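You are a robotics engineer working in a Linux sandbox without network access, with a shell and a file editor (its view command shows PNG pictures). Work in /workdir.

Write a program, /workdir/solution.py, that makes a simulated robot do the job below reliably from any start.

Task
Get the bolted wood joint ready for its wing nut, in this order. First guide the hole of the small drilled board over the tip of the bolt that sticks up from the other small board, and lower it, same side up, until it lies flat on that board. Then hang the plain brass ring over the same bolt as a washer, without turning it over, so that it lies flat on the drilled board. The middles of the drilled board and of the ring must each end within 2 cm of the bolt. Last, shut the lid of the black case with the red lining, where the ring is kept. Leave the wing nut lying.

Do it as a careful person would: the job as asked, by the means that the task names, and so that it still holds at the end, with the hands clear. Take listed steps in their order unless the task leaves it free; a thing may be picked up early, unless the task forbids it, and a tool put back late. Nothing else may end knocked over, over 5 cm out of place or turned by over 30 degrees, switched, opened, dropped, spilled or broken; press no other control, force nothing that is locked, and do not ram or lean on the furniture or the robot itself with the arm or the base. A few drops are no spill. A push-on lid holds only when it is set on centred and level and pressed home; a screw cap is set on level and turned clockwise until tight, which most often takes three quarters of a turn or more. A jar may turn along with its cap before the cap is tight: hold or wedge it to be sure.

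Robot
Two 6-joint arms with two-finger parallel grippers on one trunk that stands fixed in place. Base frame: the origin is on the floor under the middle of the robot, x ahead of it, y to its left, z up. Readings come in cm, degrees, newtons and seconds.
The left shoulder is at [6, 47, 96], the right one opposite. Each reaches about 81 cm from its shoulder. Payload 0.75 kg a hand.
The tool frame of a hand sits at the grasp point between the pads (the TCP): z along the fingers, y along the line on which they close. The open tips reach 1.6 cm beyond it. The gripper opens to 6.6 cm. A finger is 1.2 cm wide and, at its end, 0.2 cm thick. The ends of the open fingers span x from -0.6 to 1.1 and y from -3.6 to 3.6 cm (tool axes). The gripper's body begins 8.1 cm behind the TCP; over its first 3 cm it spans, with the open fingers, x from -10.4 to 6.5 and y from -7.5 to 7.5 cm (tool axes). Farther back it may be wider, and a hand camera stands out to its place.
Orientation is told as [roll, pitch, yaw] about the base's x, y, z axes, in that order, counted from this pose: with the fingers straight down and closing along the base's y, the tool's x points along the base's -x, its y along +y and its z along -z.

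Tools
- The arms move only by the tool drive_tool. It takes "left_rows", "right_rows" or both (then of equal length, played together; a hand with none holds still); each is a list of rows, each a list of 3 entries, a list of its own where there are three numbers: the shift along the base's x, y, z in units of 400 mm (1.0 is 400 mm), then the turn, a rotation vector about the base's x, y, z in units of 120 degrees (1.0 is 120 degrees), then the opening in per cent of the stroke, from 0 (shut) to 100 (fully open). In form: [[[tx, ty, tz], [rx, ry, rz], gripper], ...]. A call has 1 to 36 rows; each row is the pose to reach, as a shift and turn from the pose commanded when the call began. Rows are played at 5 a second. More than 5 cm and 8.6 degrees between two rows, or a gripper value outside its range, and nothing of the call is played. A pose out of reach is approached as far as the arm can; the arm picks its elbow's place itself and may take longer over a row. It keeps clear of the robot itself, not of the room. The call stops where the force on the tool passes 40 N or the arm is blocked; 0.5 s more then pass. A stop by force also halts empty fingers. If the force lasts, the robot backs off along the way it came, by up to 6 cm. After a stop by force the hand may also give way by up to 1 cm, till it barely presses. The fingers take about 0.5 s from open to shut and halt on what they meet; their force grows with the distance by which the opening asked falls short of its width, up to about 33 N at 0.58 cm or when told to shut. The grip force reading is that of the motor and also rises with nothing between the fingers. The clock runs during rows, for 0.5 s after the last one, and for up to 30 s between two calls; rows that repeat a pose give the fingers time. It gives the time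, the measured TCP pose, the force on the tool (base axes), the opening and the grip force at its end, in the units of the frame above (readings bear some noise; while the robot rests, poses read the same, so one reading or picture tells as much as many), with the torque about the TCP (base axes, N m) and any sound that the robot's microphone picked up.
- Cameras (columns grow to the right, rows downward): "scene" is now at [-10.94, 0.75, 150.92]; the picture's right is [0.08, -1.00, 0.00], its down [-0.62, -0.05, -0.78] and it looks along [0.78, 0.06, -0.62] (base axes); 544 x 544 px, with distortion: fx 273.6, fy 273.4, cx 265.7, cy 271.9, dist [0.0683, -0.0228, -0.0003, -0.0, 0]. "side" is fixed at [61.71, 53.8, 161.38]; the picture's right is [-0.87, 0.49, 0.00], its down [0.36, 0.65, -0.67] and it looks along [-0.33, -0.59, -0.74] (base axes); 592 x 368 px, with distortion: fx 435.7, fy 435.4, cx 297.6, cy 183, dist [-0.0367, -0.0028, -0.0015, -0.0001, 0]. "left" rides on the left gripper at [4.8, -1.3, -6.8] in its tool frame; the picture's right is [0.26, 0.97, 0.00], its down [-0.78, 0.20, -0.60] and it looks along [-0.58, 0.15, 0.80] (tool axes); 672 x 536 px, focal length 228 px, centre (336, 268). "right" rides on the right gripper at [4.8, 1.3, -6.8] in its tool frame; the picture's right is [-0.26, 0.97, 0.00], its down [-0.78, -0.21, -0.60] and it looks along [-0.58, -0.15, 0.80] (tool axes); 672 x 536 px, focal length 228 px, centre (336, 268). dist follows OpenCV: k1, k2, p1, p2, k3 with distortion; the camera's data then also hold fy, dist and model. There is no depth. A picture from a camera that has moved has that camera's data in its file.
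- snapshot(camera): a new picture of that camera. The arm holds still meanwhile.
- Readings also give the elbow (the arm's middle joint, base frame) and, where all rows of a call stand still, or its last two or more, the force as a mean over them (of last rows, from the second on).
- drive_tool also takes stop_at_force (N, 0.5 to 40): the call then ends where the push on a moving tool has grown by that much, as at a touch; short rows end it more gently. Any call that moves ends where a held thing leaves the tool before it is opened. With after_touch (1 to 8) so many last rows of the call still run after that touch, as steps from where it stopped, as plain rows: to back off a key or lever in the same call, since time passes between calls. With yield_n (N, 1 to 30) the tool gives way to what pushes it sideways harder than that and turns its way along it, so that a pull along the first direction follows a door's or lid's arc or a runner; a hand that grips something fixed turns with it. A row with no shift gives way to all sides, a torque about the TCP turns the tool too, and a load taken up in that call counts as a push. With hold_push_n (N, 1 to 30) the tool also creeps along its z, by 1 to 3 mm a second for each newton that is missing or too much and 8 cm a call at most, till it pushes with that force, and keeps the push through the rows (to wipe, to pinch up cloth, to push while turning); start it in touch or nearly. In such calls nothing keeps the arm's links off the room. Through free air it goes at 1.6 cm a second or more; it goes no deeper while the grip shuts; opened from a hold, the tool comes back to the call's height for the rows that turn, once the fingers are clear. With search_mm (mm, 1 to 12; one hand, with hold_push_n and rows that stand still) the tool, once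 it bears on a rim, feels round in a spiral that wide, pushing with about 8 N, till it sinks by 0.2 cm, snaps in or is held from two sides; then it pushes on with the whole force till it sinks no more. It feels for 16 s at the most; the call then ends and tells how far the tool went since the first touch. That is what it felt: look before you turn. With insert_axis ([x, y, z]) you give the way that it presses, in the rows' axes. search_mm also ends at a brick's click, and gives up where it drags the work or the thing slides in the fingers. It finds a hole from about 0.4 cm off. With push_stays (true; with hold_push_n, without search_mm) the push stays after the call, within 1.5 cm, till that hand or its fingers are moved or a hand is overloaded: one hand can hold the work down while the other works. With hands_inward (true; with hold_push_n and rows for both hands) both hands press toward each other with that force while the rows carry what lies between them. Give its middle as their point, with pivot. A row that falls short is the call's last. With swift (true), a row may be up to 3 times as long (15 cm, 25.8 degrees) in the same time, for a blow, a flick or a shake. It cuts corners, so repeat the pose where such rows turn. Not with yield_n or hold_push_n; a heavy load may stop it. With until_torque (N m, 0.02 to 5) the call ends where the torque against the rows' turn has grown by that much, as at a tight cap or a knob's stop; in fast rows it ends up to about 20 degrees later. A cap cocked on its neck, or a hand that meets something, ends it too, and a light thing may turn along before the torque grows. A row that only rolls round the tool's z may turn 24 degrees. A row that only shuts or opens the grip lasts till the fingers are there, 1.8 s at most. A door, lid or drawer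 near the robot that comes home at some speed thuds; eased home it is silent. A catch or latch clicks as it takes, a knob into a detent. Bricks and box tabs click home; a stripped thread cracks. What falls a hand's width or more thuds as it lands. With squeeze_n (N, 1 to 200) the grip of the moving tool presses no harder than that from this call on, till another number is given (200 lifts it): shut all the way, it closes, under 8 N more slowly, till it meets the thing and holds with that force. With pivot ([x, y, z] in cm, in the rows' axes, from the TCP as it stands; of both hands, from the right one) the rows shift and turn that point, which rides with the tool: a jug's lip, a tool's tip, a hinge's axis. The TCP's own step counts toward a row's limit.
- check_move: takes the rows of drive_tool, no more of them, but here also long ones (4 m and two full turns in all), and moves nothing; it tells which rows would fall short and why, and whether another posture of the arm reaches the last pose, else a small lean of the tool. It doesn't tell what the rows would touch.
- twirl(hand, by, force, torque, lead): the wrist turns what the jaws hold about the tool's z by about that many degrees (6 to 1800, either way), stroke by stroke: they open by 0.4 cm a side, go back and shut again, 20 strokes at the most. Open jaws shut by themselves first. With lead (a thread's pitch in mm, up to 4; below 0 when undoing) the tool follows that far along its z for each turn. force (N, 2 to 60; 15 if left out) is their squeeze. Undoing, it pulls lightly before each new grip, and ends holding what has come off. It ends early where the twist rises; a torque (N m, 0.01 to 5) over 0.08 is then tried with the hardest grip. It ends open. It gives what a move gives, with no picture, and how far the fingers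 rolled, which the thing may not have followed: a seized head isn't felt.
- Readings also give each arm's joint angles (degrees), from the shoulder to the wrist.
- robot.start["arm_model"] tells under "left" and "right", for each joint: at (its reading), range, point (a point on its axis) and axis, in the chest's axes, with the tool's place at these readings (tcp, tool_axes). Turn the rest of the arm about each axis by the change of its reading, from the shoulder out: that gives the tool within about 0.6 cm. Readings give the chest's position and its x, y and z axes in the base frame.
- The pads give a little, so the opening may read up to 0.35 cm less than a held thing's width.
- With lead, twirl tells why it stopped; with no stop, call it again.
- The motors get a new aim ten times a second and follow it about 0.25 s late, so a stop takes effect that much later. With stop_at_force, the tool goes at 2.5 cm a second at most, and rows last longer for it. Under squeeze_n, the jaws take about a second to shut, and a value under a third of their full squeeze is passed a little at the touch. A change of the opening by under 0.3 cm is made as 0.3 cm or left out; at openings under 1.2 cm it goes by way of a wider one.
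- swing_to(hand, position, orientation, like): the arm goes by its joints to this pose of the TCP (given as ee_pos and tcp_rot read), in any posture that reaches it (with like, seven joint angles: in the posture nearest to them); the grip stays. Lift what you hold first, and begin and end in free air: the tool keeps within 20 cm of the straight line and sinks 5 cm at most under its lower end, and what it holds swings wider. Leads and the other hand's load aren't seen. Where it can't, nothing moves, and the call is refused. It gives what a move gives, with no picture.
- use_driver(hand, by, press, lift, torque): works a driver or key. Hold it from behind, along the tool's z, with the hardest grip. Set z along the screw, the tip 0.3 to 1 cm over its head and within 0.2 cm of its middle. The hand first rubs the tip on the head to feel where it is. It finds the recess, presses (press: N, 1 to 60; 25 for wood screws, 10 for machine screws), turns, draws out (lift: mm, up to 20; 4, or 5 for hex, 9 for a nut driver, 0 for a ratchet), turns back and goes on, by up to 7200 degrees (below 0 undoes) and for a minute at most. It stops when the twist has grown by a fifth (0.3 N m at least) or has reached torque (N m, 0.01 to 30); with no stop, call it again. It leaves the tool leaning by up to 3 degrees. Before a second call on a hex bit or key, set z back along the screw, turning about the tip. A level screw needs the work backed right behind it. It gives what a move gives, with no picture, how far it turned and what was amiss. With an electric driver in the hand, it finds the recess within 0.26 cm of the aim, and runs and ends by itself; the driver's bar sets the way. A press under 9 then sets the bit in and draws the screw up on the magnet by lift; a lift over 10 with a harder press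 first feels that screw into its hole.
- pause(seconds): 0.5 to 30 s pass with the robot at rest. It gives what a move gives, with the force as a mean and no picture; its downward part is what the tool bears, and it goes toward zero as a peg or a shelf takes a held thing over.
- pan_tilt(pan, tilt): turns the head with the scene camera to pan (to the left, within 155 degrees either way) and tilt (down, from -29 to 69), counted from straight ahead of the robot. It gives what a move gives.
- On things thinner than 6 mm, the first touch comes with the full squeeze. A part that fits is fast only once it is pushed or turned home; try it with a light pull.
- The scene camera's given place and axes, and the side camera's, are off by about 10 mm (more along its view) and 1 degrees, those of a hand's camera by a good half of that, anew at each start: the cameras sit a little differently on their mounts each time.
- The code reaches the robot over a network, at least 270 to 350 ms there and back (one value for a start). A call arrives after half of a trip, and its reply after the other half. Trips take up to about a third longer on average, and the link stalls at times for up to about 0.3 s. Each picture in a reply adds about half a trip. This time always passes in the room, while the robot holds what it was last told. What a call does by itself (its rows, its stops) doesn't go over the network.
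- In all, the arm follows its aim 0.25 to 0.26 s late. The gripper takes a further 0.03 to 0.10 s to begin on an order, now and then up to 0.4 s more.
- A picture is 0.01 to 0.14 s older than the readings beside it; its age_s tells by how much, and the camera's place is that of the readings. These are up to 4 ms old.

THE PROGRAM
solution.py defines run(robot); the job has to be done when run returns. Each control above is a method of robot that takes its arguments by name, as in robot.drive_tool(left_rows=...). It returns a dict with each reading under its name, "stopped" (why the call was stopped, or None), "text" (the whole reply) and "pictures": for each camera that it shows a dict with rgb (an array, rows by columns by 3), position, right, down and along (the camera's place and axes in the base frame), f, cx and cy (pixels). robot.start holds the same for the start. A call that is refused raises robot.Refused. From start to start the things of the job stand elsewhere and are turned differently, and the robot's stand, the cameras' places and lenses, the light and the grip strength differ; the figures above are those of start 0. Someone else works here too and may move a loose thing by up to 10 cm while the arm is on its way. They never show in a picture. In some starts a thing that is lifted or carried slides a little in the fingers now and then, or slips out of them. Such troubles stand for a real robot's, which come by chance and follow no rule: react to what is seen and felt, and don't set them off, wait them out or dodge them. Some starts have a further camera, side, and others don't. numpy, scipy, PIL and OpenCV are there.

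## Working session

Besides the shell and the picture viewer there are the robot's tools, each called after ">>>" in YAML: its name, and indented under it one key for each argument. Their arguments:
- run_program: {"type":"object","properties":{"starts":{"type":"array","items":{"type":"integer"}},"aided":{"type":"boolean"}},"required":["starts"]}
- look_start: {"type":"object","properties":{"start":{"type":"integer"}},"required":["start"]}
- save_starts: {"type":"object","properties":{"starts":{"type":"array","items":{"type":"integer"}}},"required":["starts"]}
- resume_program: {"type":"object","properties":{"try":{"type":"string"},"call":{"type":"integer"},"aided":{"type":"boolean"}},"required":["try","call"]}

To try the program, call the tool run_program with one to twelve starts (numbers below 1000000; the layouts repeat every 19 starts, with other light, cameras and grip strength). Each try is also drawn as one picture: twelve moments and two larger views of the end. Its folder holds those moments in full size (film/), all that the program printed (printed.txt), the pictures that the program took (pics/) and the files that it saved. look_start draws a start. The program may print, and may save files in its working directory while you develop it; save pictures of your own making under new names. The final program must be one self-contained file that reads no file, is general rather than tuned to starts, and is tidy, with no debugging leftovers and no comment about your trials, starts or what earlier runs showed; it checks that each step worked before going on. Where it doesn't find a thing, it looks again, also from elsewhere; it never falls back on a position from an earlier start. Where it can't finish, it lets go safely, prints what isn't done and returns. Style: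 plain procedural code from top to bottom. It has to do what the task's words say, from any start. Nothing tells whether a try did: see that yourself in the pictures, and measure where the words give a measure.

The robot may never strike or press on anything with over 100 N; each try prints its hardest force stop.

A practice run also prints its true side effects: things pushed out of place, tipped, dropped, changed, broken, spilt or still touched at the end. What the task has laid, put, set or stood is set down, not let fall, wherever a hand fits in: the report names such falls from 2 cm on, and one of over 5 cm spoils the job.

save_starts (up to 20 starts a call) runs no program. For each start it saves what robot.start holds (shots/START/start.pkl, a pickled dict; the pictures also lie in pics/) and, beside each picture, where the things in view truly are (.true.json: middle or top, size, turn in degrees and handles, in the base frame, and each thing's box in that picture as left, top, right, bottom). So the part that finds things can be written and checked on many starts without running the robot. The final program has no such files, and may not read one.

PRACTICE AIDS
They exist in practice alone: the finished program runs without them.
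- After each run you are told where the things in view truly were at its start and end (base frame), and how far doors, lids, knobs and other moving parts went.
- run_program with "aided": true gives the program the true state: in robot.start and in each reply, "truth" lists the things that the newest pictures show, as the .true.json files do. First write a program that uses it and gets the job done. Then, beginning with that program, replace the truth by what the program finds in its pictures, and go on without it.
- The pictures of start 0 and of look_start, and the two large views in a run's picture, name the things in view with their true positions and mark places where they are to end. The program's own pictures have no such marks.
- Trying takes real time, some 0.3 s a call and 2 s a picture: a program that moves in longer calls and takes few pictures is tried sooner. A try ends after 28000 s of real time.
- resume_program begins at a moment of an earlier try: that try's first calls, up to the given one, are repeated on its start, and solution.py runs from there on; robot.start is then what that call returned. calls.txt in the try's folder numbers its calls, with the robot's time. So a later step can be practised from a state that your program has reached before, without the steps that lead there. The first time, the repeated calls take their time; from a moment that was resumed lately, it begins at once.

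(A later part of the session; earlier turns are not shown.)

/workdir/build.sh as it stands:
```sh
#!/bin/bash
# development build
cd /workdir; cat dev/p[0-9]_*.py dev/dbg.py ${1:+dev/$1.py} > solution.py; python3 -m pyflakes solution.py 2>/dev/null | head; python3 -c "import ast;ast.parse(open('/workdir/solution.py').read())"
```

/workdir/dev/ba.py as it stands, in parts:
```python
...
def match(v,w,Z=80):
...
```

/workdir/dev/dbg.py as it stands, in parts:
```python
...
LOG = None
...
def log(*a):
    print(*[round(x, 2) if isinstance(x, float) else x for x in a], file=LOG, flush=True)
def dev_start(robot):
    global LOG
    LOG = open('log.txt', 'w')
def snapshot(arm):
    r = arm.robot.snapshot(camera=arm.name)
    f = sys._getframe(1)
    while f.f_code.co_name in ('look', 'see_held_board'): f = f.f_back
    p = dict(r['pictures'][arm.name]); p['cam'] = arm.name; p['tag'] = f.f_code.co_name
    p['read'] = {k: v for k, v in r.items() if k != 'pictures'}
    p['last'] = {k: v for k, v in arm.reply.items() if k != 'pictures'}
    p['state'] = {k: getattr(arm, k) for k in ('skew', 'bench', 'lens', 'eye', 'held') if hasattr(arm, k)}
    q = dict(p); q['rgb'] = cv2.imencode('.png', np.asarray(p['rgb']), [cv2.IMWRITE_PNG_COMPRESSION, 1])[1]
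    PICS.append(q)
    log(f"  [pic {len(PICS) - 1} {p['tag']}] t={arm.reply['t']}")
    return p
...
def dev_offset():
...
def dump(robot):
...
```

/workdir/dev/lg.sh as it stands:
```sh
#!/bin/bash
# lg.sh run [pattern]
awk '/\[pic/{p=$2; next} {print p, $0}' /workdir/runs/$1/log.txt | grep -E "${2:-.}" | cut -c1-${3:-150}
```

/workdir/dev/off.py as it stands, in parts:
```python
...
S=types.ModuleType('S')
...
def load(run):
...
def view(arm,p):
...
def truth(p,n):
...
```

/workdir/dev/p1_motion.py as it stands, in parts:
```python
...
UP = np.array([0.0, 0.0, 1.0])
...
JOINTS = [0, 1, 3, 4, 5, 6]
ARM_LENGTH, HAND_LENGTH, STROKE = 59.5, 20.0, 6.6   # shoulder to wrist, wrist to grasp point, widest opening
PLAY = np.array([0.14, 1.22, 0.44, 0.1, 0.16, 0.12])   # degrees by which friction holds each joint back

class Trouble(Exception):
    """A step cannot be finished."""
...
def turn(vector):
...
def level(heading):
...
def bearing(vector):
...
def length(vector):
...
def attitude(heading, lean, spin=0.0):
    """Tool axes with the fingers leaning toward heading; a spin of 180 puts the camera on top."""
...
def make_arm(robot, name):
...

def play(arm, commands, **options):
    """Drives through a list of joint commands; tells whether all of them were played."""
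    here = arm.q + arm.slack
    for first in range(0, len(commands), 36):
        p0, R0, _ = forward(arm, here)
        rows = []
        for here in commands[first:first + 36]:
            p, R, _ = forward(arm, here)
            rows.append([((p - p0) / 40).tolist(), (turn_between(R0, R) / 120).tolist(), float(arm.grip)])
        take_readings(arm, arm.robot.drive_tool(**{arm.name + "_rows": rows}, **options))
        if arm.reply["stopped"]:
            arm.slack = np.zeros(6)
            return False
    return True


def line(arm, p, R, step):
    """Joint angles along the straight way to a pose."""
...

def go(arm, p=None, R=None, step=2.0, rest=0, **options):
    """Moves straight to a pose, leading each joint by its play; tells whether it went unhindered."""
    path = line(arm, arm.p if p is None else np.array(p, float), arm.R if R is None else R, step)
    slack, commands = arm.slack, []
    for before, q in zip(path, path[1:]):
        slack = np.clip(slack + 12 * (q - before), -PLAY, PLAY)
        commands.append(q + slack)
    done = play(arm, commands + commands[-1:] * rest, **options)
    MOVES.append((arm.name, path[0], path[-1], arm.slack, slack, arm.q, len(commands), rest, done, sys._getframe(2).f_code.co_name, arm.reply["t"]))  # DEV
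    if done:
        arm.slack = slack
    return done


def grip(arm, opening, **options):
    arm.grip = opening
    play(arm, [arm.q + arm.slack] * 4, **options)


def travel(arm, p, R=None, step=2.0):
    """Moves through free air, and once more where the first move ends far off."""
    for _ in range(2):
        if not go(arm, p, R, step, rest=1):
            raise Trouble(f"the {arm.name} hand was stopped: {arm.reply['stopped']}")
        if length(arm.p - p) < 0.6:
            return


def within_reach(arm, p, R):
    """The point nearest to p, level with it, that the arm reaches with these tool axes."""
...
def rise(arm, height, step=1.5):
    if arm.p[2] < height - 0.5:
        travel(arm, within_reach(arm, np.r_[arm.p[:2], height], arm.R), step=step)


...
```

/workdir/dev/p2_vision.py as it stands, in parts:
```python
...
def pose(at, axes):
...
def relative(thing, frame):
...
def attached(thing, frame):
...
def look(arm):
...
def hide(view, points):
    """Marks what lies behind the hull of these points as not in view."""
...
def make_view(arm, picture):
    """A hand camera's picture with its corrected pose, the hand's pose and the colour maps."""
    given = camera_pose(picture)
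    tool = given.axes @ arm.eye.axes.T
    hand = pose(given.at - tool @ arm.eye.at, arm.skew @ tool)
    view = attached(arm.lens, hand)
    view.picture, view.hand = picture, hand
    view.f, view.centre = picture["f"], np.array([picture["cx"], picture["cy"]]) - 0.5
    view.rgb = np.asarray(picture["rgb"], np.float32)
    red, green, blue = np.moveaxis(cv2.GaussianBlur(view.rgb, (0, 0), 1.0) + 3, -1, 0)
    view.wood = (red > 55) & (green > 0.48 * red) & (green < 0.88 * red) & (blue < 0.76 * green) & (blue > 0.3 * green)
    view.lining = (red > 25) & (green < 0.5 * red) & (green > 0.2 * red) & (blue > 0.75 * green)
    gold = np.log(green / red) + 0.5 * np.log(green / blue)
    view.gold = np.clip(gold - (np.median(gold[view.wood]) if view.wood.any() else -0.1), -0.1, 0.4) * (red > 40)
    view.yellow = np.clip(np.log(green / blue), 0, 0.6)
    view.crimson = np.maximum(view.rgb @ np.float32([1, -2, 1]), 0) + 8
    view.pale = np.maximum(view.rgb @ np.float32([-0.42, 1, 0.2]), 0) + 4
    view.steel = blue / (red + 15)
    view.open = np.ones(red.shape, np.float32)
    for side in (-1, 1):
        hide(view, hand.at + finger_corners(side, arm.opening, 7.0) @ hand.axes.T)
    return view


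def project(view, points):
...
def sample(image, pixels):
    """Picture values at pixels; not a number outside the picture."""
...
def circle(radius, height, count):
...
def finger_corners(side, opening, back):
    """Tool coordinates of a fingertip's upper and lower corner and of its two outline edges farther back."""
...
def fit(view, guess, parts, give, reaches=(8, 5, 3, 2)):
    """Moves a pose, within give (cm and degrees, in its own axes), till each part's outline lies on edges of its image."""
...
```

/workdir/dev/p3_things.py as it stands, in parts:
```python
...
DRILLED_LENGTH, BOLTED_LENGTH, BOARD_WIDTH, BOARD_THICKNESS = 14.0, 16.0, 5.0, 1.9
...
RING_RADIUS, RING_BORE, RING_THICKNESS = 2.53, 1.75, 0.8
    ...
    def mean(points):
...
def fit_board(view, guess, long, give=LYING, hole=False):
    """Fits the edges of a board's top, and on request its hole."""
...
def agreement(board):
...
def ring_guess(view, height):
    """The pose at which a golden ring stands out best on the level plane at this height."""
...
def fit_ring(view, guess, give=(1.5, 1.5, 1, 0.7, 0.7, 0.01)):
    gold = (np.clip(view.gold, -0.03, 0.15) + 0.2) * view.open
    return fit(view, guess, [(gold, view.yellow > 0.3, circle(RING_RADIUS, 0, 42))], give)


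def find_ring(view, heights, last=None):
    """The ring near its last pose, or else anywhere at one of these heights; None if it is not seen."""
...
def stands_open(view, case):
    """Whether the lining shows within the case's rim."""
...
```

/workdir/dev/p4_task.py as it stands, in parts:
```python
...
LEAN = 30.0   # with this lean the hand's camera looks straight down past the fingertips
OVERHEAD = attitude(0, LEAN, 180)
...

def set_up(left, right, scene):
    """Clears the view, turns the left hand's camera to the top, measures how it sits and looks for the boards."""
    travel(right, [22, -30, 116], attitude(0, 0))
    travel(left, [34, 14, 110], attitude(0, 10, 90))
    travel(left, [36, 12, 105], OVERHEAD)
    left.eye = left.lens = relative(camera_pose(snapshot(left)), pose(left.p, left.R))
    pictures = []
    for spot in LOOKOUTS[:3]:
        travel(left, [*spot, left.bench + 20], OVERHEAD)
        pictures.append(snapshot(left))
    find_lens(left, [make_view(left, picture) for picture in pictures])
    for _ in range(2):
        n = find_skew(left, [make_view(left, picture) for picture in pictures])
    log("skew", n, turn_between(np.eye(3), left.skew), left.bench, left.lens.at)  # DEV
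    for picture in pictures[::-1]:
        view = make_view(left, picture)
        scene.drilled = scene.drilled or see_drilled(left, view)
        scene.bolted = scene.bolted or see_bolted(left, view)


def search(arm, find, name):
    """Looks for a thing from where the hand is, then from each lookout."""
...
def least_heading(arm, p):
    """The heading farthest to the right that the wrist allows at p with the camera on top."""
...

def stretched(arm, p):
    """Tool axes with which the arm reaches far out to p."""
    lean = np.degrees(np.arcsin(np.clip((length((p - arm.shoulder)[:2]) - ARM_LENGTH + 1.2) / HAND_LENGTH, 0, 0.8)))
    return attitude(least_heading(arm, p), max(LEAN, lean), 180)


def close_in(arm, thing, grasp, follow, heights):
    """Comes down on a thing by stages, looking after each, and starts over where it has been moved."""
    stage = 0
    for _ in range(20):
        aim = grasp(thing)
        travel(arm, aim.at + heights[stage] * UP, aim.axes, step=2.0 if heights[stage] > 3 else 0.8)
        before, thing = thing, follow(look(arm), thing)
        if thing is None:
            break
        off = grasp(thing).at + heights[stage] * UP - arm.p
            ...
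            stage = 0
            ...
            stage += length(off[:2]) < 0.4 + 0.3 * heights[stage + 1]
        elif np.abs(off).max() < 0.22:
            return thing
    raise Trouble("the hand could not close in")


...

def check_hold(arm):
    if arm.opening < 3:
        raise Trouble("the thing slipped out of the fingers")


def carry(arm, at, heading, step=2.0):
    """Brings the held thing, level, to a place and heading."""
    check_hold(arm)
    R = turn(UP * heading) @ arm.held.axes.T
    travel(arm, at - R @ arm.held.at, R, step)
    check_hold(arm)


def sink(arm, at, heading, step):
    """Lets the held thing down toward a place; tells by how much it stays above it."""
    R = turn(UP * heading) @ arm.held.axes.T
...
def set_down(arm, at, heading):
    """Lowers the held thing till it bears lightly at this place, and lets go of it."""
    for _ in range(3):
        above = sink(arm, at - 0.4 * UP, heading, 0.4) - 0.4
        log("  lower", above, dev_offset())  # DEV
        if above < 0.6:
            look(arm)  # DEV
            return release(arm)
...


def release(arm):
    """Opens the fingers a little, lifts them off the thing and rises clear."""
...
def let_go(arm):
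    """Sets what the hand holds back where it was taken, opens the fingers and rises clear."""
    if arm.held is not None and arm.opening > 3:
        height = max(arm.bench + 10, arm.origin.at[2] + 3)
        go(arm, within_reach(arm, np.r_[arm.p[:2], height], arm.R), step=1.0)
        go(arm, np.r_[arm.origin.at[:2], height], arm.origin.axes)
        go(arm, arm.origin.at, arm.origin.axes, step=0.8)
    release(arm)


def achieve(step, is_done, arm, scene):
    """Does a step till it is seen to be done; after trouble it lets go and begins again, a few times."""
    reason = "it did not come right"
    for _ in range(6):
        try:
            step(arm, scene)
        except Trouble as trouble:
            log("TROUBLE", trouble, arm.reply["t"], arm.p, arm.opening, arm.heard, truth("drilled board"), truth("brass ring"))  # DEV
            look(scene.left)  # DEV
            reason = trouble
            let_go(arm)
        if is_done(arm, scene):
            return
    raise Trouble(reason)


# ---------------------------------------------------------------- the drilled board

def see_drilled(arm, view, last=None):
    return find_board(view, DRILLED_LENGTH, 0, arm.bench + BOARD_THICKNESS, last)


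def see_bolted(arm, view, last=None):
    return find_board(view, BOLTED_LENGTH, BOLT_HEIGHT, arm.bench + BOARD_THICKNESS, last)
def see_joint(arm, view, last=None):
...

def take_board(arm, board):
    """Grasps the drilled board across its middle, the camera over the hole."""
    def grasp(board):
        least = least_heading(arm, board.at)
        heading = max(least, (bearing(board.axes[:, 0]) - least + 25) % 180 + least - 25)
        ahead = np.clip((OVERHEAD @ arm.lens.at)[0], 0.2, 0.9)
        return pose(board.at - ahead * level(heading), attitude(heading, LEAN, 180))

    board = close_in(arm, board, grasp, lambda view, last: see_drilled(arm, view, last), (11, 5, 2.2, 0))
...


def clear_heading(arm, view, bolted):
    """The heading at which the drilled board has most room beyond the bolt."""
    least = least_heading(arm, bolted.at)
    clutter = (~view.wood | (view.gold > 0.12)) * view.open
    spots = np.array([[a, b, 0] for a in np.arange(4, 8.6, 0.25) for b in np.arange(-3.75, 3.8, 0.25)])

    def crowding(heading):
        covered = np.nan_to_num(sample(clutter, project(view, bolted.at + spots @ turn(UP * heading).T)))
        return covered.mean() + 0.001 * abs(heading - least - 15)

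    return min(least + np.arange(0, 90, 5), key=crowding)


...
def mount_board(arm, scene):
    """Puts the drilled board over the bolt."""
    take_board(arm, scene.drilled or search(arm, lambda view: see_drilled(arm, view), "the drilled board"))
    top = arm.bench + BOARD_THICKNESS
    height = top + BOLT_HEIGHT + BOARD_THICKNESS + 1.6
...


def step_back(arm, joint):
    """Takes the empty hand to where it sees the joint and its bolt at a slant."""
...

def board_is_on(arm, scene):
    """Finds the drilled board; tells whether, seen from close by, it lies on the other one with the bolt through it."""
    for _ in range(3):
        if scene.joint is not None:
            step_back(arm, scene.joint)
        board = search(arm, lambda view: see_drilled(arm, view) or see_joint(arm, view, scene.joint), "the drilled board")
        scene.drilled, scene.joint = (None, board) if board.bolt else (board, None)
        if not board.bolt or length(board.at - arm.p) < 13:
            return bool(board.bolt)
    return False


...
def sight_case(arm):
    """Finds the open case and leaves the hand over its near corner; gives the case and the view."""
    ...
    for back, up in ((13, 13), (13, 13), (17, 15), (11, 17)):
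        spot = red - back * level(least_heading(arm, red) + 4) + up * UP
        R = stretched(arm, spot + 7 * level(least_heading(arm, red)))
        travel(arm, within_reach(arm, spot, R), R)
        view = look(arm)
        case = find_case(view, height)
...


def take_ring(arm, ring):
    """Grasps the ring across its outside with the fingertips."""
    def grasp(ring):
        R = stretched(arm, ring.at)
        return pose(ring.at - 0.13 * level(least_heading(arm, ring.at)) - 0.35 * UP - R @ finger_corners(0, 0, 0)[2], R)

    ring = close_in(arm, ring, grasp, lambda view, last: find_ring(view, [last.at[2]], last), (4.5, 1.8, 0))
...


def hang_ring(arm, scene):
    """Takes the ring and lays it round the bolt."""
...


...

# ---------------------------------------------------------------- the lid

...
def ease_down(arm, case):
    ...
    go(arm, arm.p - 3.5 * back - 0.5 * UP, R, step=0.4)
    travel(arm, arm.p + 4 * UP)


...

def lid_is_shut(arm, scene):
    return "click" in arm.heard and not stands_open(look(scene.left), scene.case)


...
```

```bash
cd /workdir; for d in runs/014_start*; do echo "== $d $(grep '^bolt' $d/log.txt | head -2 | tr '\n' ' ')"; grep -E '^  hover' $d/log.txt | head -7 | sed -E "s/\('true', array\(/ true /; s/\), /  /" | cut -c1-130; done
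```

```text
== runs/014_start12 bolt [42.01  5.66 81.29] [41.91  5.69 81.09] -21.94 
  hover 1.5 [ 0.03 -0.12  1.4 ] None  true [ 0.  ,  1.  , -1.45]  0)
  hover 1.5 [-0.02  0.05  1.59] [-0.18  0.11 -0.  ]  true [-0.2 ,  0.1 , -1.65]  0)
  hover 0.8 [-0.14  0.13  0.95] [ 0.15 -0.12 -0.  ]  true [ 0.1 , -0.2 , -0.95]  0)
  hover 0.8 [ 0.02 -0.01  0.76] [-0.05  0.02 -0.  ]  true [-0.1 ,  0.  , -0.75]  0)
== runs/014_start13 bolt [45.67 10.2  81.62] [45.56  9.99 81.52] 4.15 
  hover 1.5 [ 0.05 -0.22  0.92] None  true [-0.1 ,  0.5 , -0.95]  2)
  hover 1.5 [ 0.01 -0.01  1.63] [-0.01 -0.55 -0.  ]  true [ 0.  , -0.5 , -1.65]  0)
  hover 0.8 [-0.02  0.17  0.71] [ 0.02 -0.1  -0.  ]  true [ 0.  , -0.1 , -0.75]  0)
== runs/014_start16 bolt [39.85  1.29 81.92] [40.18  0.9  81.71] -16.48 
  hover 1.5 [ 0.13 -0.18  1.75] None  true [ 0.5 ,  0.7 , -1.25]  2)
  hover 1.5 [0.01 0.06 1.38] [ 0.36 -0.4  -0.  ]  true [ 0.4 , -0.4 , -0.95]  2)
  hover 0.8 [-0.06 -0.02  0.91] [ 0.09  0.05 -0.  ]  true [ 0.1 ,  0.1 , -0.55]  2)
== runs/014_start19 bolt [44.65  7.28 81.47] [44.63  6.99 81.4 ] -18.79 
  hover 1.5 [ 0.01 -0.04  1.63] None  true [ 0.  ,  0.3 , -1.75]  1)
  hover 1.5 [ 0.21 -0.01  1.59] [-0.48 -0.5  -0.  ]  true [-0.5 , -0.6 , -1.65]  0)
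  hover 0.8 [-0.07  0.19  0.67] [ 0.12 -0.2  -0.  ]  true [ 0.  , -0.2 , -0.75]  1)
  hover 0.8 [ 0.11 -0.17  0.76] [-0.13  0.21 -0.  ]  true [-0.1 ,  0.1 , -0.85]  1)
  hover 0.8 [0.26 0.07 0.88] [-0.3  -0.09 -0.  ]  true [-0.3 , -0.2 , -0.95]  1)
  hover 0.8 [ 0.03 -0.09  0.85] [ 0.03  0.08 -0.  ]  true [ 0.  ,  0.  , -0.95]  1)
== runs/014_start20 bolt [49.39  3.09 81.55] [49.33  2.93 81.51] -18.35 
  hover 1.5 [-0.02 -0.02  0.96] None  true [ 0.3 ,  0.8 , -0.95]  1)
  hover 1.5 [0.06 0.06 1.6 ] [ 0.06 -0.03 -0.  ]  true [ 0.  , -0.1 , -1.65]  1)
  hover 0.8 [0.01 0.15 1.01] [-0.05 -0.22 -0.  ]  true [-0.1 , -0.2 , -1.05]  1)
  hover 0.8 [-0.03 -0.15  0.74] [ 0.04  0.21 -0.  ]  true [ 0.  ,  0.2 , -0.75]  1)
  hover 0.8 [0.1  0.09 0.55] [-0.15 -0.1  -0.  ]  true [-0.1 , -0.1 , -0.55]  1)
  hover 0.8 [-0.11  0.09  0.86] [ 0.17 -0.08 -0.  ]  true [ 0.1 , -0.1 , -0.85]  1)
  hover 0.8 [-0.04 -0.03  0.86] [ 0.   -0.01 -0.  ]  true [ 0.  ,  0.  , -0.95]  1)
== runs/014_start26 bolt [44.55 13.17 81.89] [44.51 12.48 81.38] -14.28 
  hover 1.5 [ 0.12 -0.16  1.77] None  true [-0.4 ,  0.7 , -1.55]  0)
  hover 1.5 [-0.06 -0.04  1.51] [-0.45 -0.13 -0.  ]  true [-0.4 , -0.2 , -1.25]  0)
  hover 0.8 [-0.06  0.29  0.52] [ 0.07 -0.37 -0.  ]  true [ 0.1 , -0.3 , -0.25]  1)
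  hover 0.8 [ 0.11 -0.14  0.87] [-0.13  0.19 -0.  ]  true [-0.1 ,  0.2 , -0.65]  0)
  hover 0.8 [ 0.1  -0.03  1.03] [-0.11  0.04 -0.  ]  true [-0.1 ,  0.  , -0.75]  0)
== runs/014_start27 bolt [47.46  3.07 81.39] [47.22  3.23 81.73] -14.64 
  hover 1.5 [ 0.16 -0.17  1.66] [ 0.04  0.1  -0.  ]  true [-0.1 ,  0.1 , -1.75]  1)
  hover 0.8 [-0.03  0.16  0.55] [-0.01 -0.19 -0.  ]  true [-0.1 , -0.2 , -0.65]  1)
  hover 0.8 [ 0.11 -0.13  0.82] [-0.08  0.18 -0.  ]  true [-0.2 ,  0.1 , -0.85]  1)
  hover 0.8 [0.1  0.01 0.79] [-0.12 -0.04 -0.  ]  true [-0.2 , -0.1 , -0.85]  1)
== runs/014_start28 bolt [46.19  0.87 81.41] [46.28  0.84 81.57] -21.93 
  hover 1.5 [ 0.03 -0.26  2.06] [-0.03  0.55 -0.  ]  true [-0.1 ,  0.5 , -1.95]  0)
  hover 0.8 [0.01 0.04 0.63] [-0.04 -0.09 -0.  ]  true [-0.1 , -0.1 , -0.55]  0)
  hover 0.8 [0.03 0.07 0.94] [-0.21 -0.01 -0.  ]  true [-0.2 ,  0.  , -0.85]  0)
  hover 0.8 [-0.12 -0.05  0.87] [ 0.14  0.06 -0.  ]  true [ 0.1 ,  0.  , -0.75]  0)
  hover 0.8 [-0.03 -0.02  0.85] [ 0. -0. -0.]  true [ 0.  ,  0.  , -0.75]  0)
== runs/014_start33 bolt [43.09  7.23 81.21] [43.12  7.19 80.99] -20.01 
  hover 1.5 [ 0.17 -0.04  1.64] None  true [-0.2 ,  0.6 , -1.75]  0)
  hover 1.5 [-0.24 -0.08  1.47] [ 0.04 -0.04 -0.  ]  true [ 0.  , -0.1 , -1.55]  0)
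  hover 0.8 [-0.08  0.06  0.7 ] [ 0.06 -0.06 -0.  ]  true [ 0.  , -0.1 , -0.75]  0)
== runs/014_start34 bolt [40.34  4.05 81.55] [40.51  3.56 80.84] -24.36 bolt [40.38  4.1  81.53] [40.44  4.15 81.55] -24.3 
  hover 1.5 [0.17 0.01 0.92] None  true [ 0.  ,  1.3 , -0.85]  0)
  hover 1.5 [-0.   -0.22  1.46] None  true [-0.2 ,  0.8 , -1.35]  1)
  hover 1.5 [0.16 0.11 1.58] None  true [ 0.7 ,  0.9 , -1.55]  1)
  hover 1.5 [-0.03  0.13  1.42] None  true [ 0.5 ,  1.9 , -1.35]  1)
  hover 1.5 [ 0.04 -0.04  1.45] None  true [-0.6 ,  1.7 , -1.35]  0)
  hover 1.5 [ 0.15 -0.13  1.04] None  true [ 0.1 ,  0.9 , -0.95]  1)
  hover 1.5 [ 0.03 -0.08  1.52] [-0.12  0.13 -0.  ]  true [-0.1 ,  0.1 , -1.45]  0)
== runs/014_start36 bolt [52.19  6.25 81.52] [52.21  5.88 81.27] 40.58 bolt [52.19  6.34 81.61] [52.1   6.13 81.57] 40.64 
== runs/014_start52 bolt [43.06  7.44 81.29] [43.09  7.5  81.38] -19.84 
  hover 1.5 [ 0.08 -0.22  1.75] None  true [ 0.1 ,  0.5 , -1.85]  0)
  hover 1.5 [0.03 0.17 1.59] [-0.03 -0.58 -0.  ]  true [-0.2 , -0.6 , -1.75]  0)
  hover 0.8 [ 0.15 -0.01  0.73] [-0.26  0.06 -0.  ]  true [-0.3 ,  0.  , -0.85]  0)
  hover 0.8 [-0.08  0.02  0.68] [ 0.14 -0.06 -0.  ]  true [ 0.1 , -0.1 , -0.75]  0)
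  hover 0.8 [ 0.05 -0.11  1.08] [-0.1   0.15 -0.  ]  true [-0.1 ,  0.  , -1.15]  1)
  hover 0.8 [-0.03  0.22  0.64] [ 0.09 -0.31 -0.  ]  true [ 0.  , -0.3 , -0.75]  1)
  hover 0.8 [ 0.02 -0.16  0.73] [-0.08  0.23 -0.  ]  true [-0.1 ,  0.1 , -0.85]  0)
```

```bash
cd /workdir; python3 dev/show.py v/a.png 3 0.8 014_start36:2,8 014_start20:sight_bolt  014_start13:26,27,28; dev/lg.sh 014_start13 "close|ring \[" 150 | sed -n 14,44p
```

```text
25     ring [(array([37.67, -9.76, 84.75]), 0.98, 1.0)]
26     ring [(array([37.56, -9.83, 85.3 ]), 0.67, 1.0), (array([37.55, -9.83, 85.3 ]), 0.67, 1.0)]
26   close 4.5 [37.56 -9.83 85.3 ] [0.13 0.22] [ 0.06 -0.13  0.75]
27     ring [(array([37.59, -9.84, 85.29]), 0.62, 1.0), (array([37.59, -9.84, 85.29]), 0.62, 1.0)]
27   close 1.8 [37.59 -9.84 85.29] [0.08 0.52] [ 0.17 -0.2   0.02]
28     ring [(array([37.61, -9.87, 85.3 ]), 0.5, 1.0), (array([37.61, -9.88, 85.3 ]), 0.5, 1.0)]
28 TROUBLE the hand could not close in 130.7 [37.04 -9.27 86.61] 6.59  {'name': 'drilled board', 'centre': [45.8, 10.2, 82.8], 'size': [5.0, 14.0, 1.9
31     ring [(array([45.54, 10.56, 84.42]), 0.21, 1.0), (array([23.74,  6.03, 82.84]), 0.19, 1.0)]
33     ring [(array([37.7 , -9.81, 84.77]), 0.98, 1.0)]
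34     ring [(array([37.58, -9.86, 85.29]), 0.69, 1.0), (array([37.58, -9.86, 85.3 ]), 0.69, 1.0)]
34   close 4.5 [37.58 -9.86 85.29] [0.17 0.32] [-0.15 -0.22  0.55]
35     ring [(array([37.59, -9.84, 85.28]), 0.62, 1.0), (array([37.58, -9.85, 85.28]), 0.62, 1.0)]
35   close 1.8 [37.59 -9.84 85.28] [0.09 0.64] [-0.06 -0.12 -0.1 ]
36     ring [(array([37.61, -9.9 , 85.31]), 0.52, 1.0), (array([37.63, -9.9 , 85.34]), 0.52, 1.0)]
36 TROUBLE the hand could not close in 160.0 [37.15 -9.26 86.47] 6.59  {'name': 'drilled board', 'centre': [45.8, 10.2, 82.8], 'size': [5.0, 14.0, 1.9
39     ring [(array([45.28, 10.72, 85.07]), 0.31, 1.0), (array([26.06,  6.38, 84.58]), 0.28, 0.76)]
41     ring [(array([37.69, -9.77, 84.8 ]), 0.93, 1.0)]
42     ring [(array([37.55, -9.84, 85.29]), 0.74, 1.0), (array([37.55, -9.84, 85.29]), 0.74, 1.0)]
42   close 4.5 [37.55 -9.84 85.29] [-0.04  0.37] [ 0.06 -0.36  0.64]
43     ring [(array([37.59, -9.85, 85.32]), 0.6, 1.0), (array([37.59, -9.86, 85.33]), 0.6, 1.0)]
43   close 1.8 [37.59 -9.85 85.32] [0.04 0.63] [ 0.07 -0.26  0.05]
44     ring [(array([37.63, -9.87, 85.34]), 0.62, 1.0), (array([37.64, -9.88, 85.35]), 0.64, 1.0)]
44   close 0 [37.64 -9.88 85.35] [0.03 0.22] [ 0.07  0.01 -0.09]
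45   held ring [ 0.11 -0.   -0.06] [-2.19  0.99] [0.94]
48     ring [(array([45.75, 10.58, 84.86]), 0.21, 1.0), (array([56.8 , 13.24, 83.28]), 0.47, 0.36)]
50     ring [(array([37.5 , -9.79, 84.81]), 0.95, 1.0)]
51     ring [(array([37.39, -9.85, 85.22]), 0.74, 1.0), (array([37.39, -9.86, 85.22]), 0.74, 1.0)]
51   close 4.5 [37.39 -9.85 85.22] [0.21 0.26] [ 0.14 -0.16  0.29]
52     ring [(array([37.45, -9.87, 85.32]), 0.57, 1.0), (array([37.45, -9.88, 85.32]), 0.57, 1.0)]
52   close 1.8 [37.45 -9.87 85.32] [0.24 0.38] [ 0.06 -0.19  0.16]
53     ring [(array([37.49, -9.91, 85.34]), 0.62, 1.0), (array([37.49, -9.91, 85.35]), 0.62, 1.0)]
```

View /workdir/v/a.png

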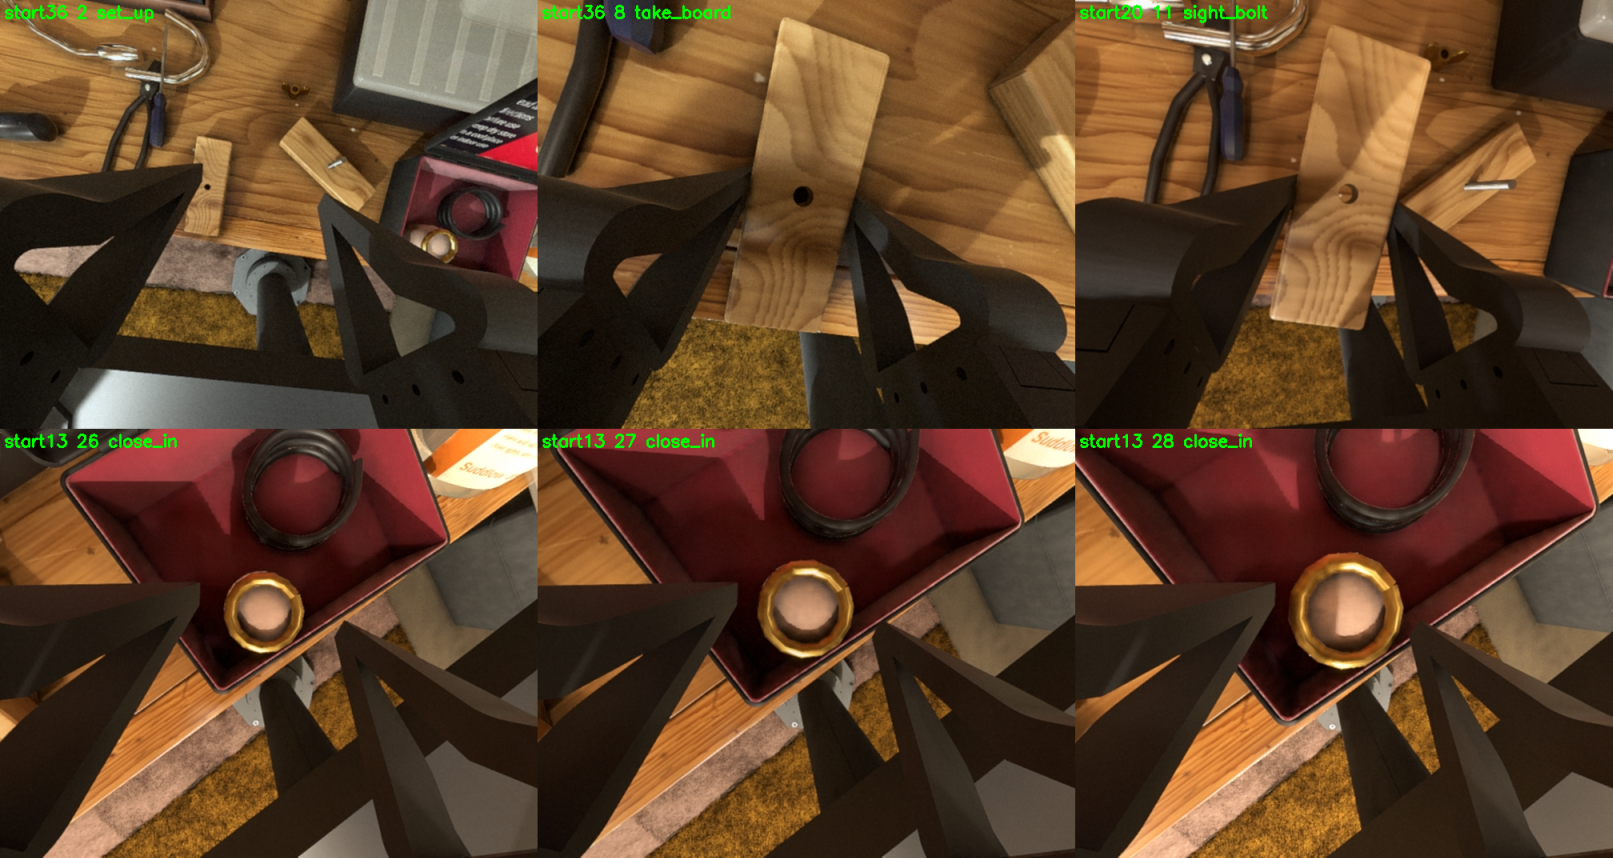

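```bash
cd /workdir; cat > dev/t24.py <<'E'
from off import *
import glob
def feats(v):
    r,g,b=np.moveaxis(cv2.GaussianBlur(v.rgb,(0,0),1.0)+3,-1,0)
    F={}
    F['gold']=((np.clip(v.gold,-0.03,0.15)+0.2),v.yellow>0.3)
    F['gold2']=((np.clip(v.gold,-0.15,0.15)+0.3),v.yellow>0.3)
    F['gold3']=((np.clip(v.gold,-0.3,0.2)+0.5),v.yellow>0.3)
    F['yel']=(np.clip(np.log(g/b),0,1.0)+0.2,v.yellow>0.3)
    F['g-b']=(np.maximum(g-b,0)+5,v.yellow>0.3)
    return F
res={}
for run in sorted(glob.glob('/workdir/runs/01[34]_*')):
    run=run.split('/')[-1]
    arm,P=load(run)
    n={}
    for i,p in enumerate(P):
        c,_=truth(p,'brass ring')
        if c is None or p['tag'] not in('close_in','ring_is_on','sight_case'): continue
        if p['tag']=='close_in' and p['last']['left_ee_pos'][1]>-5: continue
        if p['tag']=='ring_is_on' and c[1]<-8: continue
        n[p['tag']]=n.get(p['tag'],0)+1
        if n[p['tag']]>3: continue
        v=view(arm,p)
        g=S.ring_guess(v,c[2]+arm.bench-80)
        g=S.fit_ring(v,g)
        for k,(im,ins) in feats(v).items():
            r=S.fit(v,S.pose(g.at,np.eye(3)),[(im*v.open,ins,S.circle(S.RING_RADIUS,0,42))],(1.5,1.5,1,.7,.7,.01))
            res.setdefault((p['tag'],k),[]).append((r.match[0],*(r.at-g.at),run,i))
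for k,R in sorted(res.items()):
    a=np.array([r[:4] for r in R]); o=np.argsort(a[:,0])[:3]
    print(k,len(a),'match pct',np.percentile(a[:,0],[0,5,25,50]),'d',a[:,1:].mean(0),a[:,1:].std(0),[R[j][4:] for j in o])
E
cd dev; time python3 t24.py
```

```text
('close_in', 'g-b') 63 match pct [0.79 0.91 0.95 0.98] d [ 0.1  -0.01  0.27] [0.05 0.02 0.15] [('013_start16', 30), ('014_start52', 27), ('013_start6', 19)]
('close_in', 'gold') 63 match pct [0.62 0.62 0.71 0.79] d [-0. -0. -0.] [0. 0. 0.] [('014_start34', 30), ('014_start34', 31), ('014_start13', 18)]
('close_in', 'gold2') 63 match pct [0.62 0.64 0.71 0.76] d [0.02 0.   0.07] [0.02 0.01 0.03] [('013_start16', 32), ('013_start11', 32), ('013_start5', 25)]
('close_in', 'gold3') 63 match pct [0.62 0.67 0.71 0.76] d [ 0.02 -0.    0.05] [0.01 0.01 0.04] [('013_start5', 25), ('013_start16', 32), ('014_start13', 18)]
('close_in', 'yel') 63 match pct [0.62 0.69 0.77 0.81] d [0.1  0.01 0.62] [0.06 0.04 0.21] [('013_start2', 26), ('014_start13', 19), ('013_start16', 30)]
('ring_is_on', 'g-b') 10 match pct [0.74 0.76 0.81 0.85] d [ 0.1  -0.17 -0.93] [0.04 0.04 0.17] [('014_start27', 41), ('014_start16', 28), ('014_start19', 27)]
('ring_is_on', 'gold') 10 match pct [0.86 0.87 0.95 0.96] d [-0.  0.  0.] [0. 0. 0.] [('014_start16', 28), ('014_start26', 25), ('014_start20', 30)]
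('ring_is_on', 'gold2') 10 match pct [0.86 0.87 0.95 0.98] d [-0.  0.  0.] [0. 0. 0.] [('014_start16', 28), ('014_start26', 25), ('014_start20', 30)]
('ring_is_on', 'gold3') 10 match pct [0.9  0.92 0.95 0.98] d [ 0.03 -0.02 -0.12] [0.01 0.01 0.04] [('014_start16', 28), ('014_start26', 25), ('014_start20', 30)]
('ring_is_on', 'yel') 10 match pct [0.64 0.68 0.77 0.81] d [ 0.07 -0.04 -0.03] [0.21 0.12 0.56] [('014_start20', 30), ('014_start16', 28), ('014_start27', 41)]
('sight_case', 'g-b') 30 match pct [0.17 0.89 0.98 1.  ] d [0.   0.03 0.41] [0.06 0.05 0.18] [('014_start16', 31), ('014_start13', 25), ('014_start16', 21)]
('sight_case', 'gold') 30 match pct [0.25 0.85 0.93 0.98] d [ 0.01  0.   -0.  ] [0.02 0.03 0.04] [('014_start16', 31), ('013_start16', 29), ('013_start6', 16)]
('sight_case', 'gold2') 30 match pct [0.25 0.86 0.92 0.98] d [-0.04  0.02  0.21] [0.04 0.03 0.07] [('014_start16', 31), ('013_start3', 33), ('014_start16', 21)]
('sight_case', 'gold3') 30 match pct [0.22 0.85 0.93 0.98] d [-0.03  0.01  0.16] [0.03 0.03 0.07] [('014_start16', 31), ('013_start3', 33), ('014_start16', 21)]
('sight_case', 'yel') 30 match pct [0.27 0.65 0.71 0.75] d [-0.03  0.06  1.12] [0.16 0.1  0.36] [('014_start16', 31), ('013_start6', 16), ('014_start20', 23)]
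real	0m8.462s
user	0m7.829s
sys	0m0.420s
```

```bash
cd /workdir; cp dev/p4_task.py dev/old_p4_014.txt; python3 - <<'E'
import re
def sub(f,a,b,n=1):
    s=open(f).read(); assert s.count(a)>=1,(f,a); assert n==0 or s.count(a)==n,(f,a,s.count(a)); open(f,'w').write(s.replace(a,b))
f='dev/p1_motion.py'
sub(f,"59.5, 20.0, 6.6   # shoulder to wrist, wrist to grasp point, widest opening","58.3, 20.0, 6.6   # shoulder to wrist with the elbow still bent, wrist to grasp point, opening")
sub(f,"[0.14, 1.22, 0.44, 0.1, 0.16, 0.12]","[0.11, 1.2, 0.27, 0.06, 0.06, 0.06]")
sub(f,'''def travel(arm, p, R=None, step=2.0):
    """Moves through free air, and once more where the first move ends far off."""
    for _ in range(2):
        if not go(arm, p, R, step, rest=1):
            raise Trouble(f"the {arm.name} hand was stopped: {arm.reply['stopped']}")
        if length(arm.p - p) < 0.6:
            return
''','''def check_hold(arm):
    if arm.held is not None and arm.opening < 3:
        raise Trouble("the thing slipped out of the fingers")


def travel(arm, p, R, step=2.0):
    """Moves through free air, and once more, slowly, where the first move ends far off."""
    for speed in (step, step / 2):
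        unhindered = go(arm, p, R, speed, rest=1)
        check_hold(arm)
        if length(arm.p - p) < 0.6:
            return
    if not unhindered:
        raise Trouble(f"the {arm.name} hand was stopped: {arm.reply['stopped']}")
''')
sub(f,'''def go(arm, p=None, R=None, step=2.0, rest=0, **options):''','''def go(arm, p, R, step=2.0, rest=0):''')
sub(f,"line(arm, arm.p if p is None else np.array(p, float), arm.R if R is None else R, step)","line(arm, np.array(p, float), R, step)")
sub(f,"commands[-1:] * rest, **options)","commands[-1:] * rest)")
sub(f,"def play(arm, commands, **options):","def play(arm, commands):")
sub(f,'''"_rows": rows}, **options))''','''"_rows": rows}))''')
sub(f,'''def grip(arm, opening, **options):
    arm.grip = opening
    play(arm, [arm.q + arm.slack] * 4, **options)''','''def grip(arm, opening):
    arm.grip = opening
    play(arm, [arm.q + arm.slack] * 4)''')
sub(f,"arm.R), step=step)","arm.R), arm.R, step)")
f='dev/p2_vision.py'
sub(f,"    view.yellow = np.clip(np.log(green / blue), 0, 0.6)\n","    view.golden = green > 1.35 * blue\n    view.yellow = np.maximum(green - blue, 0) + 5\n")
f='dev/p3_things.py'
sub(f,'''    gold = (np.clip(view.gold, -0.03, 0.15) + 0.2) * view.open
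    return fit(view, guess, [(gold, view.yellow > 0.3, circle(RING_RADIUS, 0, 42))], give)''','''    """Fits the ring's outer edge, by its yellow against the lining and by its gold against wood."""
    around = np.nan_to_num(sample(view.lining, project(view, guess.at + circle(RING_RADIUS + 0.7, 0, 24)[:, 0])))
    image = view.yellow if around.mean() > 0.3 else np.clip(view.gold, -0.03, 0.15) + 0.2
    return fit(view, guess, [(image * view.open, view.golden, circle(RING_RADIUS, 0, 42))], give)''')
f='dev/p4_task.py'
sub(f,'''def stretched(arm, p):
    """Tool axes with which the arm reaches far out to p."""
    lean = np.degrees(np.arcsin(np.clip((length((p - arm.shoulder)[:2]) - ARM_LENGTH + 1.2) / HAND_LENGTH, 0, 0.8)))
    return attitude(least_heading(arm, p), max(LEAN, lean), 180)
''','''def lean_for(arm, places):
    """The lean with which the arm reaches out to all these places."""
    beyond = max(length((p - arm.shoulder)[:2]) for p in places) - ARM_LENGTH
    return max(LEAN, np.degrees(np.arcsin(np.clip(beyond / HAND_LENGTH, 0, 0.8))))
''')
sub(f,'''    stage = 0
    for _ in range(20):''','''    stage, tolerance = 0, 0.2
    for _ in range(20):''')
sub(f,'''        elif np.abs(off).max() < 0.22:
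            return thing
''','''        elif np.abs(off).max() < tolerance:
            return thing
        else:
            tolerance = min(tolerance + 0.05, 0.45)
''')
sub(f,'''def check_hold(arm):
    if arm.opening < 3:
        raise Trouble("the thing slipped out of the fingers")


''','')
sub(f,'''    check_hold(arm)
    R = turn(UP * heading) @ arm.held.axes.T
    travel(arm, at - R @ arm.held.at, R, step)
    check_hold(arm)
''','''    R = turn(UP * heading) @ arm.held.axes.T
    travel(arm, at - R @ arm.held.at, R, step)
''')
sub(f,'''    for _ in range(3):
        above = sink(arm, at - 0.4 * UP, heading, 0.4) - 0.4
        log("  lower", above, dev_offset())  # DEV
        if above < 0.6:
''','''    for allowed in (0.7, 1.3):
        above = sink(arm, at - 0.4 * UP, heading, 0.4) - 0.4
        log("  lower", above, dev_offset())  # DEV
        if above < allowed:
''')
sub(f,'''    if arm.held is not None and arm.opening > 3:
        height = max(arm.bench + 10, arm.origin.at[2] + 3)
        go(arm, within_reach(arm, np.r_[arm.p[:2], height], arm.R), step=1.0)
        go(arm, np.r_[arm.origin.at[:2], height], arm.origin.axes)
        go(arm, arm.origin.at, arm.origin.axes, step=0.8)
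    release(arm)


def achieve(step, is_done, arm, scene):
    """Does a step till it is seen to be done; after trouble it lets go and begins again, a few times."""
    reason = "it did not come right"
    for _ in range(6):
        try:
            step(arm, scene)
        except Trouble as trouble:
            log("TROUBLE", trouble, arm.reply["t"], arm.p, arm.opening, arm.heard, truth("drilled board"), truth("brass ring"))  # DEV
            look(scene.left)  # DEV
            reason = trouble
            let_go(arm)
        if is_done(arm, scene):
            return
    raise Trouble(reason)
''','''    try:
        if arm.held is not None and arm.opening > 3:
            height = max(arm.bench + 10, arm.origin.at[2] + 3)
            rise(arm, height, step=1.0)
            travel(arm, np.r_[arm.origin.at[:2], height], arm.origin.axes)
            go(arm, arm.origin.at, arm.origin.axes, step=0.8, rest=1)
    finally:
        release(arm)


def works(action, arm, *arguments):
    """Tells whether an action ends without trouble."""
    try:
        action(arm, *arguments)
    except (Trouble, arm.robot.Refused) as trouble:
        print(f"{action.__name__}: {trouble}")
        look(LEFT[-1])  # DEV
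        log("TROUBLE", action.__name__, trouble, arm.reply["t"], arm.p, arm.opening, arm.heard, truth("drilled board"), truth("brass ring"))  # DEV
        return False
    return True


def achieve(step, check, arm, scene):
    """Does a step till its check passes; after trouble it lets go and begins again, a few times."""
    for _ in range(6):
        if not works(step, arm, scene):
            works(let_go, arm)
        if works(check, arm, scene):
            return True
    return False
''')
sub(f,'''def take_board(arm, board):
    """Grasps the drilled board across its middle, the camera over the hole."""
    def grasp(board):
        least = least_heading(arm, board.at)
        heading = max(least, (bearing(board.axes[:, 0]) - least + 25) % 180 + least - 25)
        ahead = np.clip((OVERHEAD @ arm.lens.at)[0], 0.2, 0.9)
        return pose(board.at - ahead * level(heading), attitude(heading, LEAN, 180))
''','''def take_board(arm, board, bolted):
    """Grasps the drilled board across its middle, the camera over the hole."""
    def grasp(board):
        least = least_heading(arm, board.at)
        heading = max(least, (bearing(board.axes[:, 0]) - least + 25) % 180 + least - 25)
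        lean = min(lean_for(arm, [board.at, (bolted or board).at]), 40)
        ahead = np.clip((attitude(0, lean, 180) @ arm.lens.at)[0], -0.6, 0.9)
        return pose(board.at - ahead * level(heading), attitude(heading, lean, 180))
''')
sub(f,'''    """The heading at which the drilled board has most room beyond the bolt."""
    least = least_heading(arm, bolted.at)
''','''    """The heading, within reach, at which the held board has most room beyond the bolt."""
    least = least_heading(arm, bolted.at)
    above = np.r_[bolted.at[:2], arm.p[2]]
''')
sub(f,'''        return covered.mean() + 0.001 * abs(heading - least - 15)
''','''        short = length(above - within_reach(arm, above, turn(UP * heading) @ arm.held.axes.T))
        return covered.mean() + 0.001 * abs(heading - least - 15) + short
''')
sub(f,'''    take_board(arm, scene.drilled or search(arm, lambda view: see_drilled(arm, view), "the drilled board"))
''','''    take_board(arm, scene.drilled or search(arm, lambda view: see_drilled(arm, view), "the drilled board"), scene.bolted)
''')
sub(f,'''def board_is_on(arm, scene):
    """Finds the drilled board; tells whether, seen from close by, it lies on the other one with the bolt through it."""
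    for _ in range(3):
        if scene.joint is not None:
            step_back(arm, scene.joint)
        board = search(arm, lambda view: see_drilled(arm, view) or see_joint(arm, view, scene.joint), "the drilled board")
        scene.drilled, scene.joint = (None, board) if board.bolt else (board, None)
        if not board.bolt or length(board.at - arm.p) < 13:
            return bool(board.bolt)
    return False
''','''def check_board(arm, scene):
    """Finds the drilled board and checks from close by that it lies on the other one with the bolt through it."""
    scene.drilled = None
    for _ in range(3):
        if scene.joint is not None:
            step_back(arm, scene.joint)
        board = search(arm, lambda view: see_drilled(arm, view) or see_joint(arm, view, scene.joint), "the drilled board")
        if not board.bolt:
            scene.drilled = board
            break
        scene.joint = board
        if length(board.at - arm.p) < 13:
            return
    raise Trouble("the drilled board is not on the bolt")
''')
sub(f,'''        spot = red - back * level(least_heading(arm, red) + 4) + up * UP
        R = stretched(arm, spot + 7 * level(least_heading(arm, red)))
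''','''        spot = red - back * level(least_heading(arm, red) + 4) + up * UP
        aim = spot + 7 * level(least_heading(arm, red))
        R = attitude(least_heading(arm, aim), lean_for(arm, [aim]), 180)
''')
sub(f,'''def take_ring(arm, ring):
    """Grasps the ring across its outside with the fingertips."""
    def grasp(ring):
        R = stretched(arm, ring.at)
        return pose(ring.at - 0.13 * level(least_heading(arm, ring.at)) - 0.35 * UP - R @ finger_corners(0, 0, 0)[2], R)
''','''def take_ring(arm, ring, joint):
    """Grasps the ring across its outside with the fingertips."""
    def grasp(ring):
        heading = least_heading(arm, ring.at)
        R = attitude(heading, lean_for(arm, [ring.at, joint.at]), 180)
        return pose(ring.at - 0.18 * level(heading) - 0.5 * UP - R @ finger_corners(0, 0, 0)[2], R)
''')
s=open(f).read()
a=s.index('def hang_ring'); b=s.index('# ---------------------------------------------------------------- the lid')
s=s[:a]+'''def look_past_ring(arm):
    """Looks, follows the ring's slides in the fingers and masks it."""
    view = look(arm)
    ring = fit_ring(view, attached(arm.held, view.hand), [1, 0.1, 1, 0.1, 3, 0.01])
    log("  held ring", relative(ring, view.hand).at - arm.held.at, np.degrees(ring.axes[:2, 2]), ring.match)  # DEV
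    if ring.match[0] > 0.6:
        arm.held.at = relative(ring, view.hand).at
    hide(view, attached(arm.held, view.hand).at + circle(RING_RADIUS, 0, 16)[:, 0])
    return view


def sight_joint(arm, joint, heading):
    """Finds the joint again with the ring in hand: by its outline from above, or else by its bolt from farther off."""
    carry(arm, joint.at + 4.5 * UP, heading)
    found = fit_board(look_past_ring(arm), joint, DRILLED_LENGTH)
    log("  joint below", found.at - joint.at, found.match, found.shown)  # DEV
    if found.match.min() > 0.4 and agreement(found) > 0.7:
        return found
    for shift in ([-2, 8, 9], [-5, 2, 14], [0, 12, 14]):
        carry(arm, joint.at + shift, least_heading(arm, joint.at + shift) + 5)
        found = see_joint(arm, look_past_ring(arm), joint)
        if found is not None:
            return found
    raise Trouble("the joint was not found")


def hang_ring(arm, scene):
    """Takes the ring and lays it round the bolt."""
    scene.case, view = sight_case(arm)
    ring = find_ring(view, [scene.case.at[2] + RING_THICKNESS / 2])
    if ring is None:
        ring = search(arm, lambda view: find_ring(view, arm.bench + RING_THICKNESS / 2 + np.array([0, 1.9, 3.8, 5])), "the ring")
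    take_ring(arm, ring, scene.joint)
    rise(arm, max(arm.p[2] + 3, arm.bench + 9), step=0.8)
    scene.joint = sight_joint(arm, scene.joint, least_heading(arm, scene.joint.at) + 5)
    heading = least_heading(arm, scene.joint.at) + 5
    carry(arm, scene.joint.at + 4 * UP, heading)
    set_down(arm, scene.joint.at + RING_THICKNESS / 2 * UP, heading)


def check_ring(arm, scene):
    """Checks that the ring lies flat on the drilled board, round the bolt."""
    check_board(arm, scene)
    place = pose(scene.joint.at + RING_THICKNESS / 2 * UP, np.eye(3))
    ring = find_ring(look(arm), [place.at[2]], place)
    log("  ring laid", ring and ring.at - place.at)  # DEV
    if ring is None or length((ring.at - place.at)[:2]) > RING_BORE or abs(ring.at[2] - place.at[2]) > 0.9:
        raise Trouble("the ring is not round the bolt")


'''+s[b:]
a=s.index('def lid_is_shut')
s=s[:a]+'''def check_lid(arm, scene):
    """Checks that the catch has clicked and that no lining shows."""
    if "click" not in arm.heard or stands_open(look(scene.left), scene.case):
        raise Trouble("the lid is not shut")


def run(robot):
    left, right = make_arm(robot, "left"), make_arm(robot, "right")
    dev_start(robot, left)  # DEV
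    scene = SimpleNamespace(left=left, right=right, drilled=None, bolted=None, joint=None, case=None, lowered=False)
    steps = [("putting the drilled board on the bolt", mount_board, check_board, left),
             ("hanging the ring on the bolt", hang_ring, check_ring, left),
             ("shutting the lid", shut_lid, check_lid, right)]
    if works(set_up, left, scene):
        while steps and achieve(*steps[0][1:], scene):
            steps.pop(0)
    if steps:
        print("Not done:", ", ".join(step[0] for step in steps))
'''
s=s.replace("def set_up(left, right, scene):","def set_up(left, scene):").replace("    travel(right, [22","    travel(scene.right, [22").replace("travel(arm, arm.p + 4 * UP)","travel(arm, arm.p + 4 * UP, R)")
open(f,'w').write(s)
f='dev/dbg.py'
sub(f,"def dev_start(robot):\n    global LOG\n","LEFT = []\ndef dev_start(robot, left):\n    global LOG\n    LEFT.append(left)\n")
sub(f,"'see_held_board')","'see_held_board', 'look_past_ring')")
open(f,'a').write('''_run = run
def run(robot):
    try:
        _run(robot)
    finally:
        dump(robot)
''')
E
grep -n "stretched\|travel(.*)$" dev/p4_task.py | head -40; ./build.sh
```

```text
12:    travel(scene.right, [22, -30, 116], attitude(0, 0))
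13:    travel(left, [34, 14, 110], attitude(0, 10, 90))
14:    travel(left, [36, 12, 105], OVERHEAD)
18:        travel(left, [*spot, left.bench + 20], OVERHEAD)
37:        travel(arm, [*spot, arm.bench + 20], OVERHEAD)
60:        travel(arm, aim.at + heights[stage] * UP, aim.axes, step=2.0 if heights[stage] > 3 else 0.8)
94:    travel(arm, at - R @ arm.held.at, R, step)
131:            travel(arm, np.r_[arm.origin.at[:2], height], arm.origin.axes)
282:    travel(arm, joint.at - 5 * level(heading) + 9 * UP, attitude(heading, LEAN, 180))
312:        travel(arm, within_reach(arm, spot, R), R)
389:    travel(arm, np.r_[case.at[:2] + [-8, 30], arm.bench + 20], attitude(-28, 45, 180))
410:    travel(arm, hinge - 20 * back + 4 * aside + 27 * UP, R)
411:    travel(arm, start + 7 * UP, R)
412:    travel(arm, start, R, step=1.0)
418:    travel(arm, arm.p + 4 * UP, R)
425:    travel(arm, on_lid(case, 0, LID_LENGTH - 1.8, LID_DEPTH + 2.5) - 1.6 * R[:, 2], R)
```

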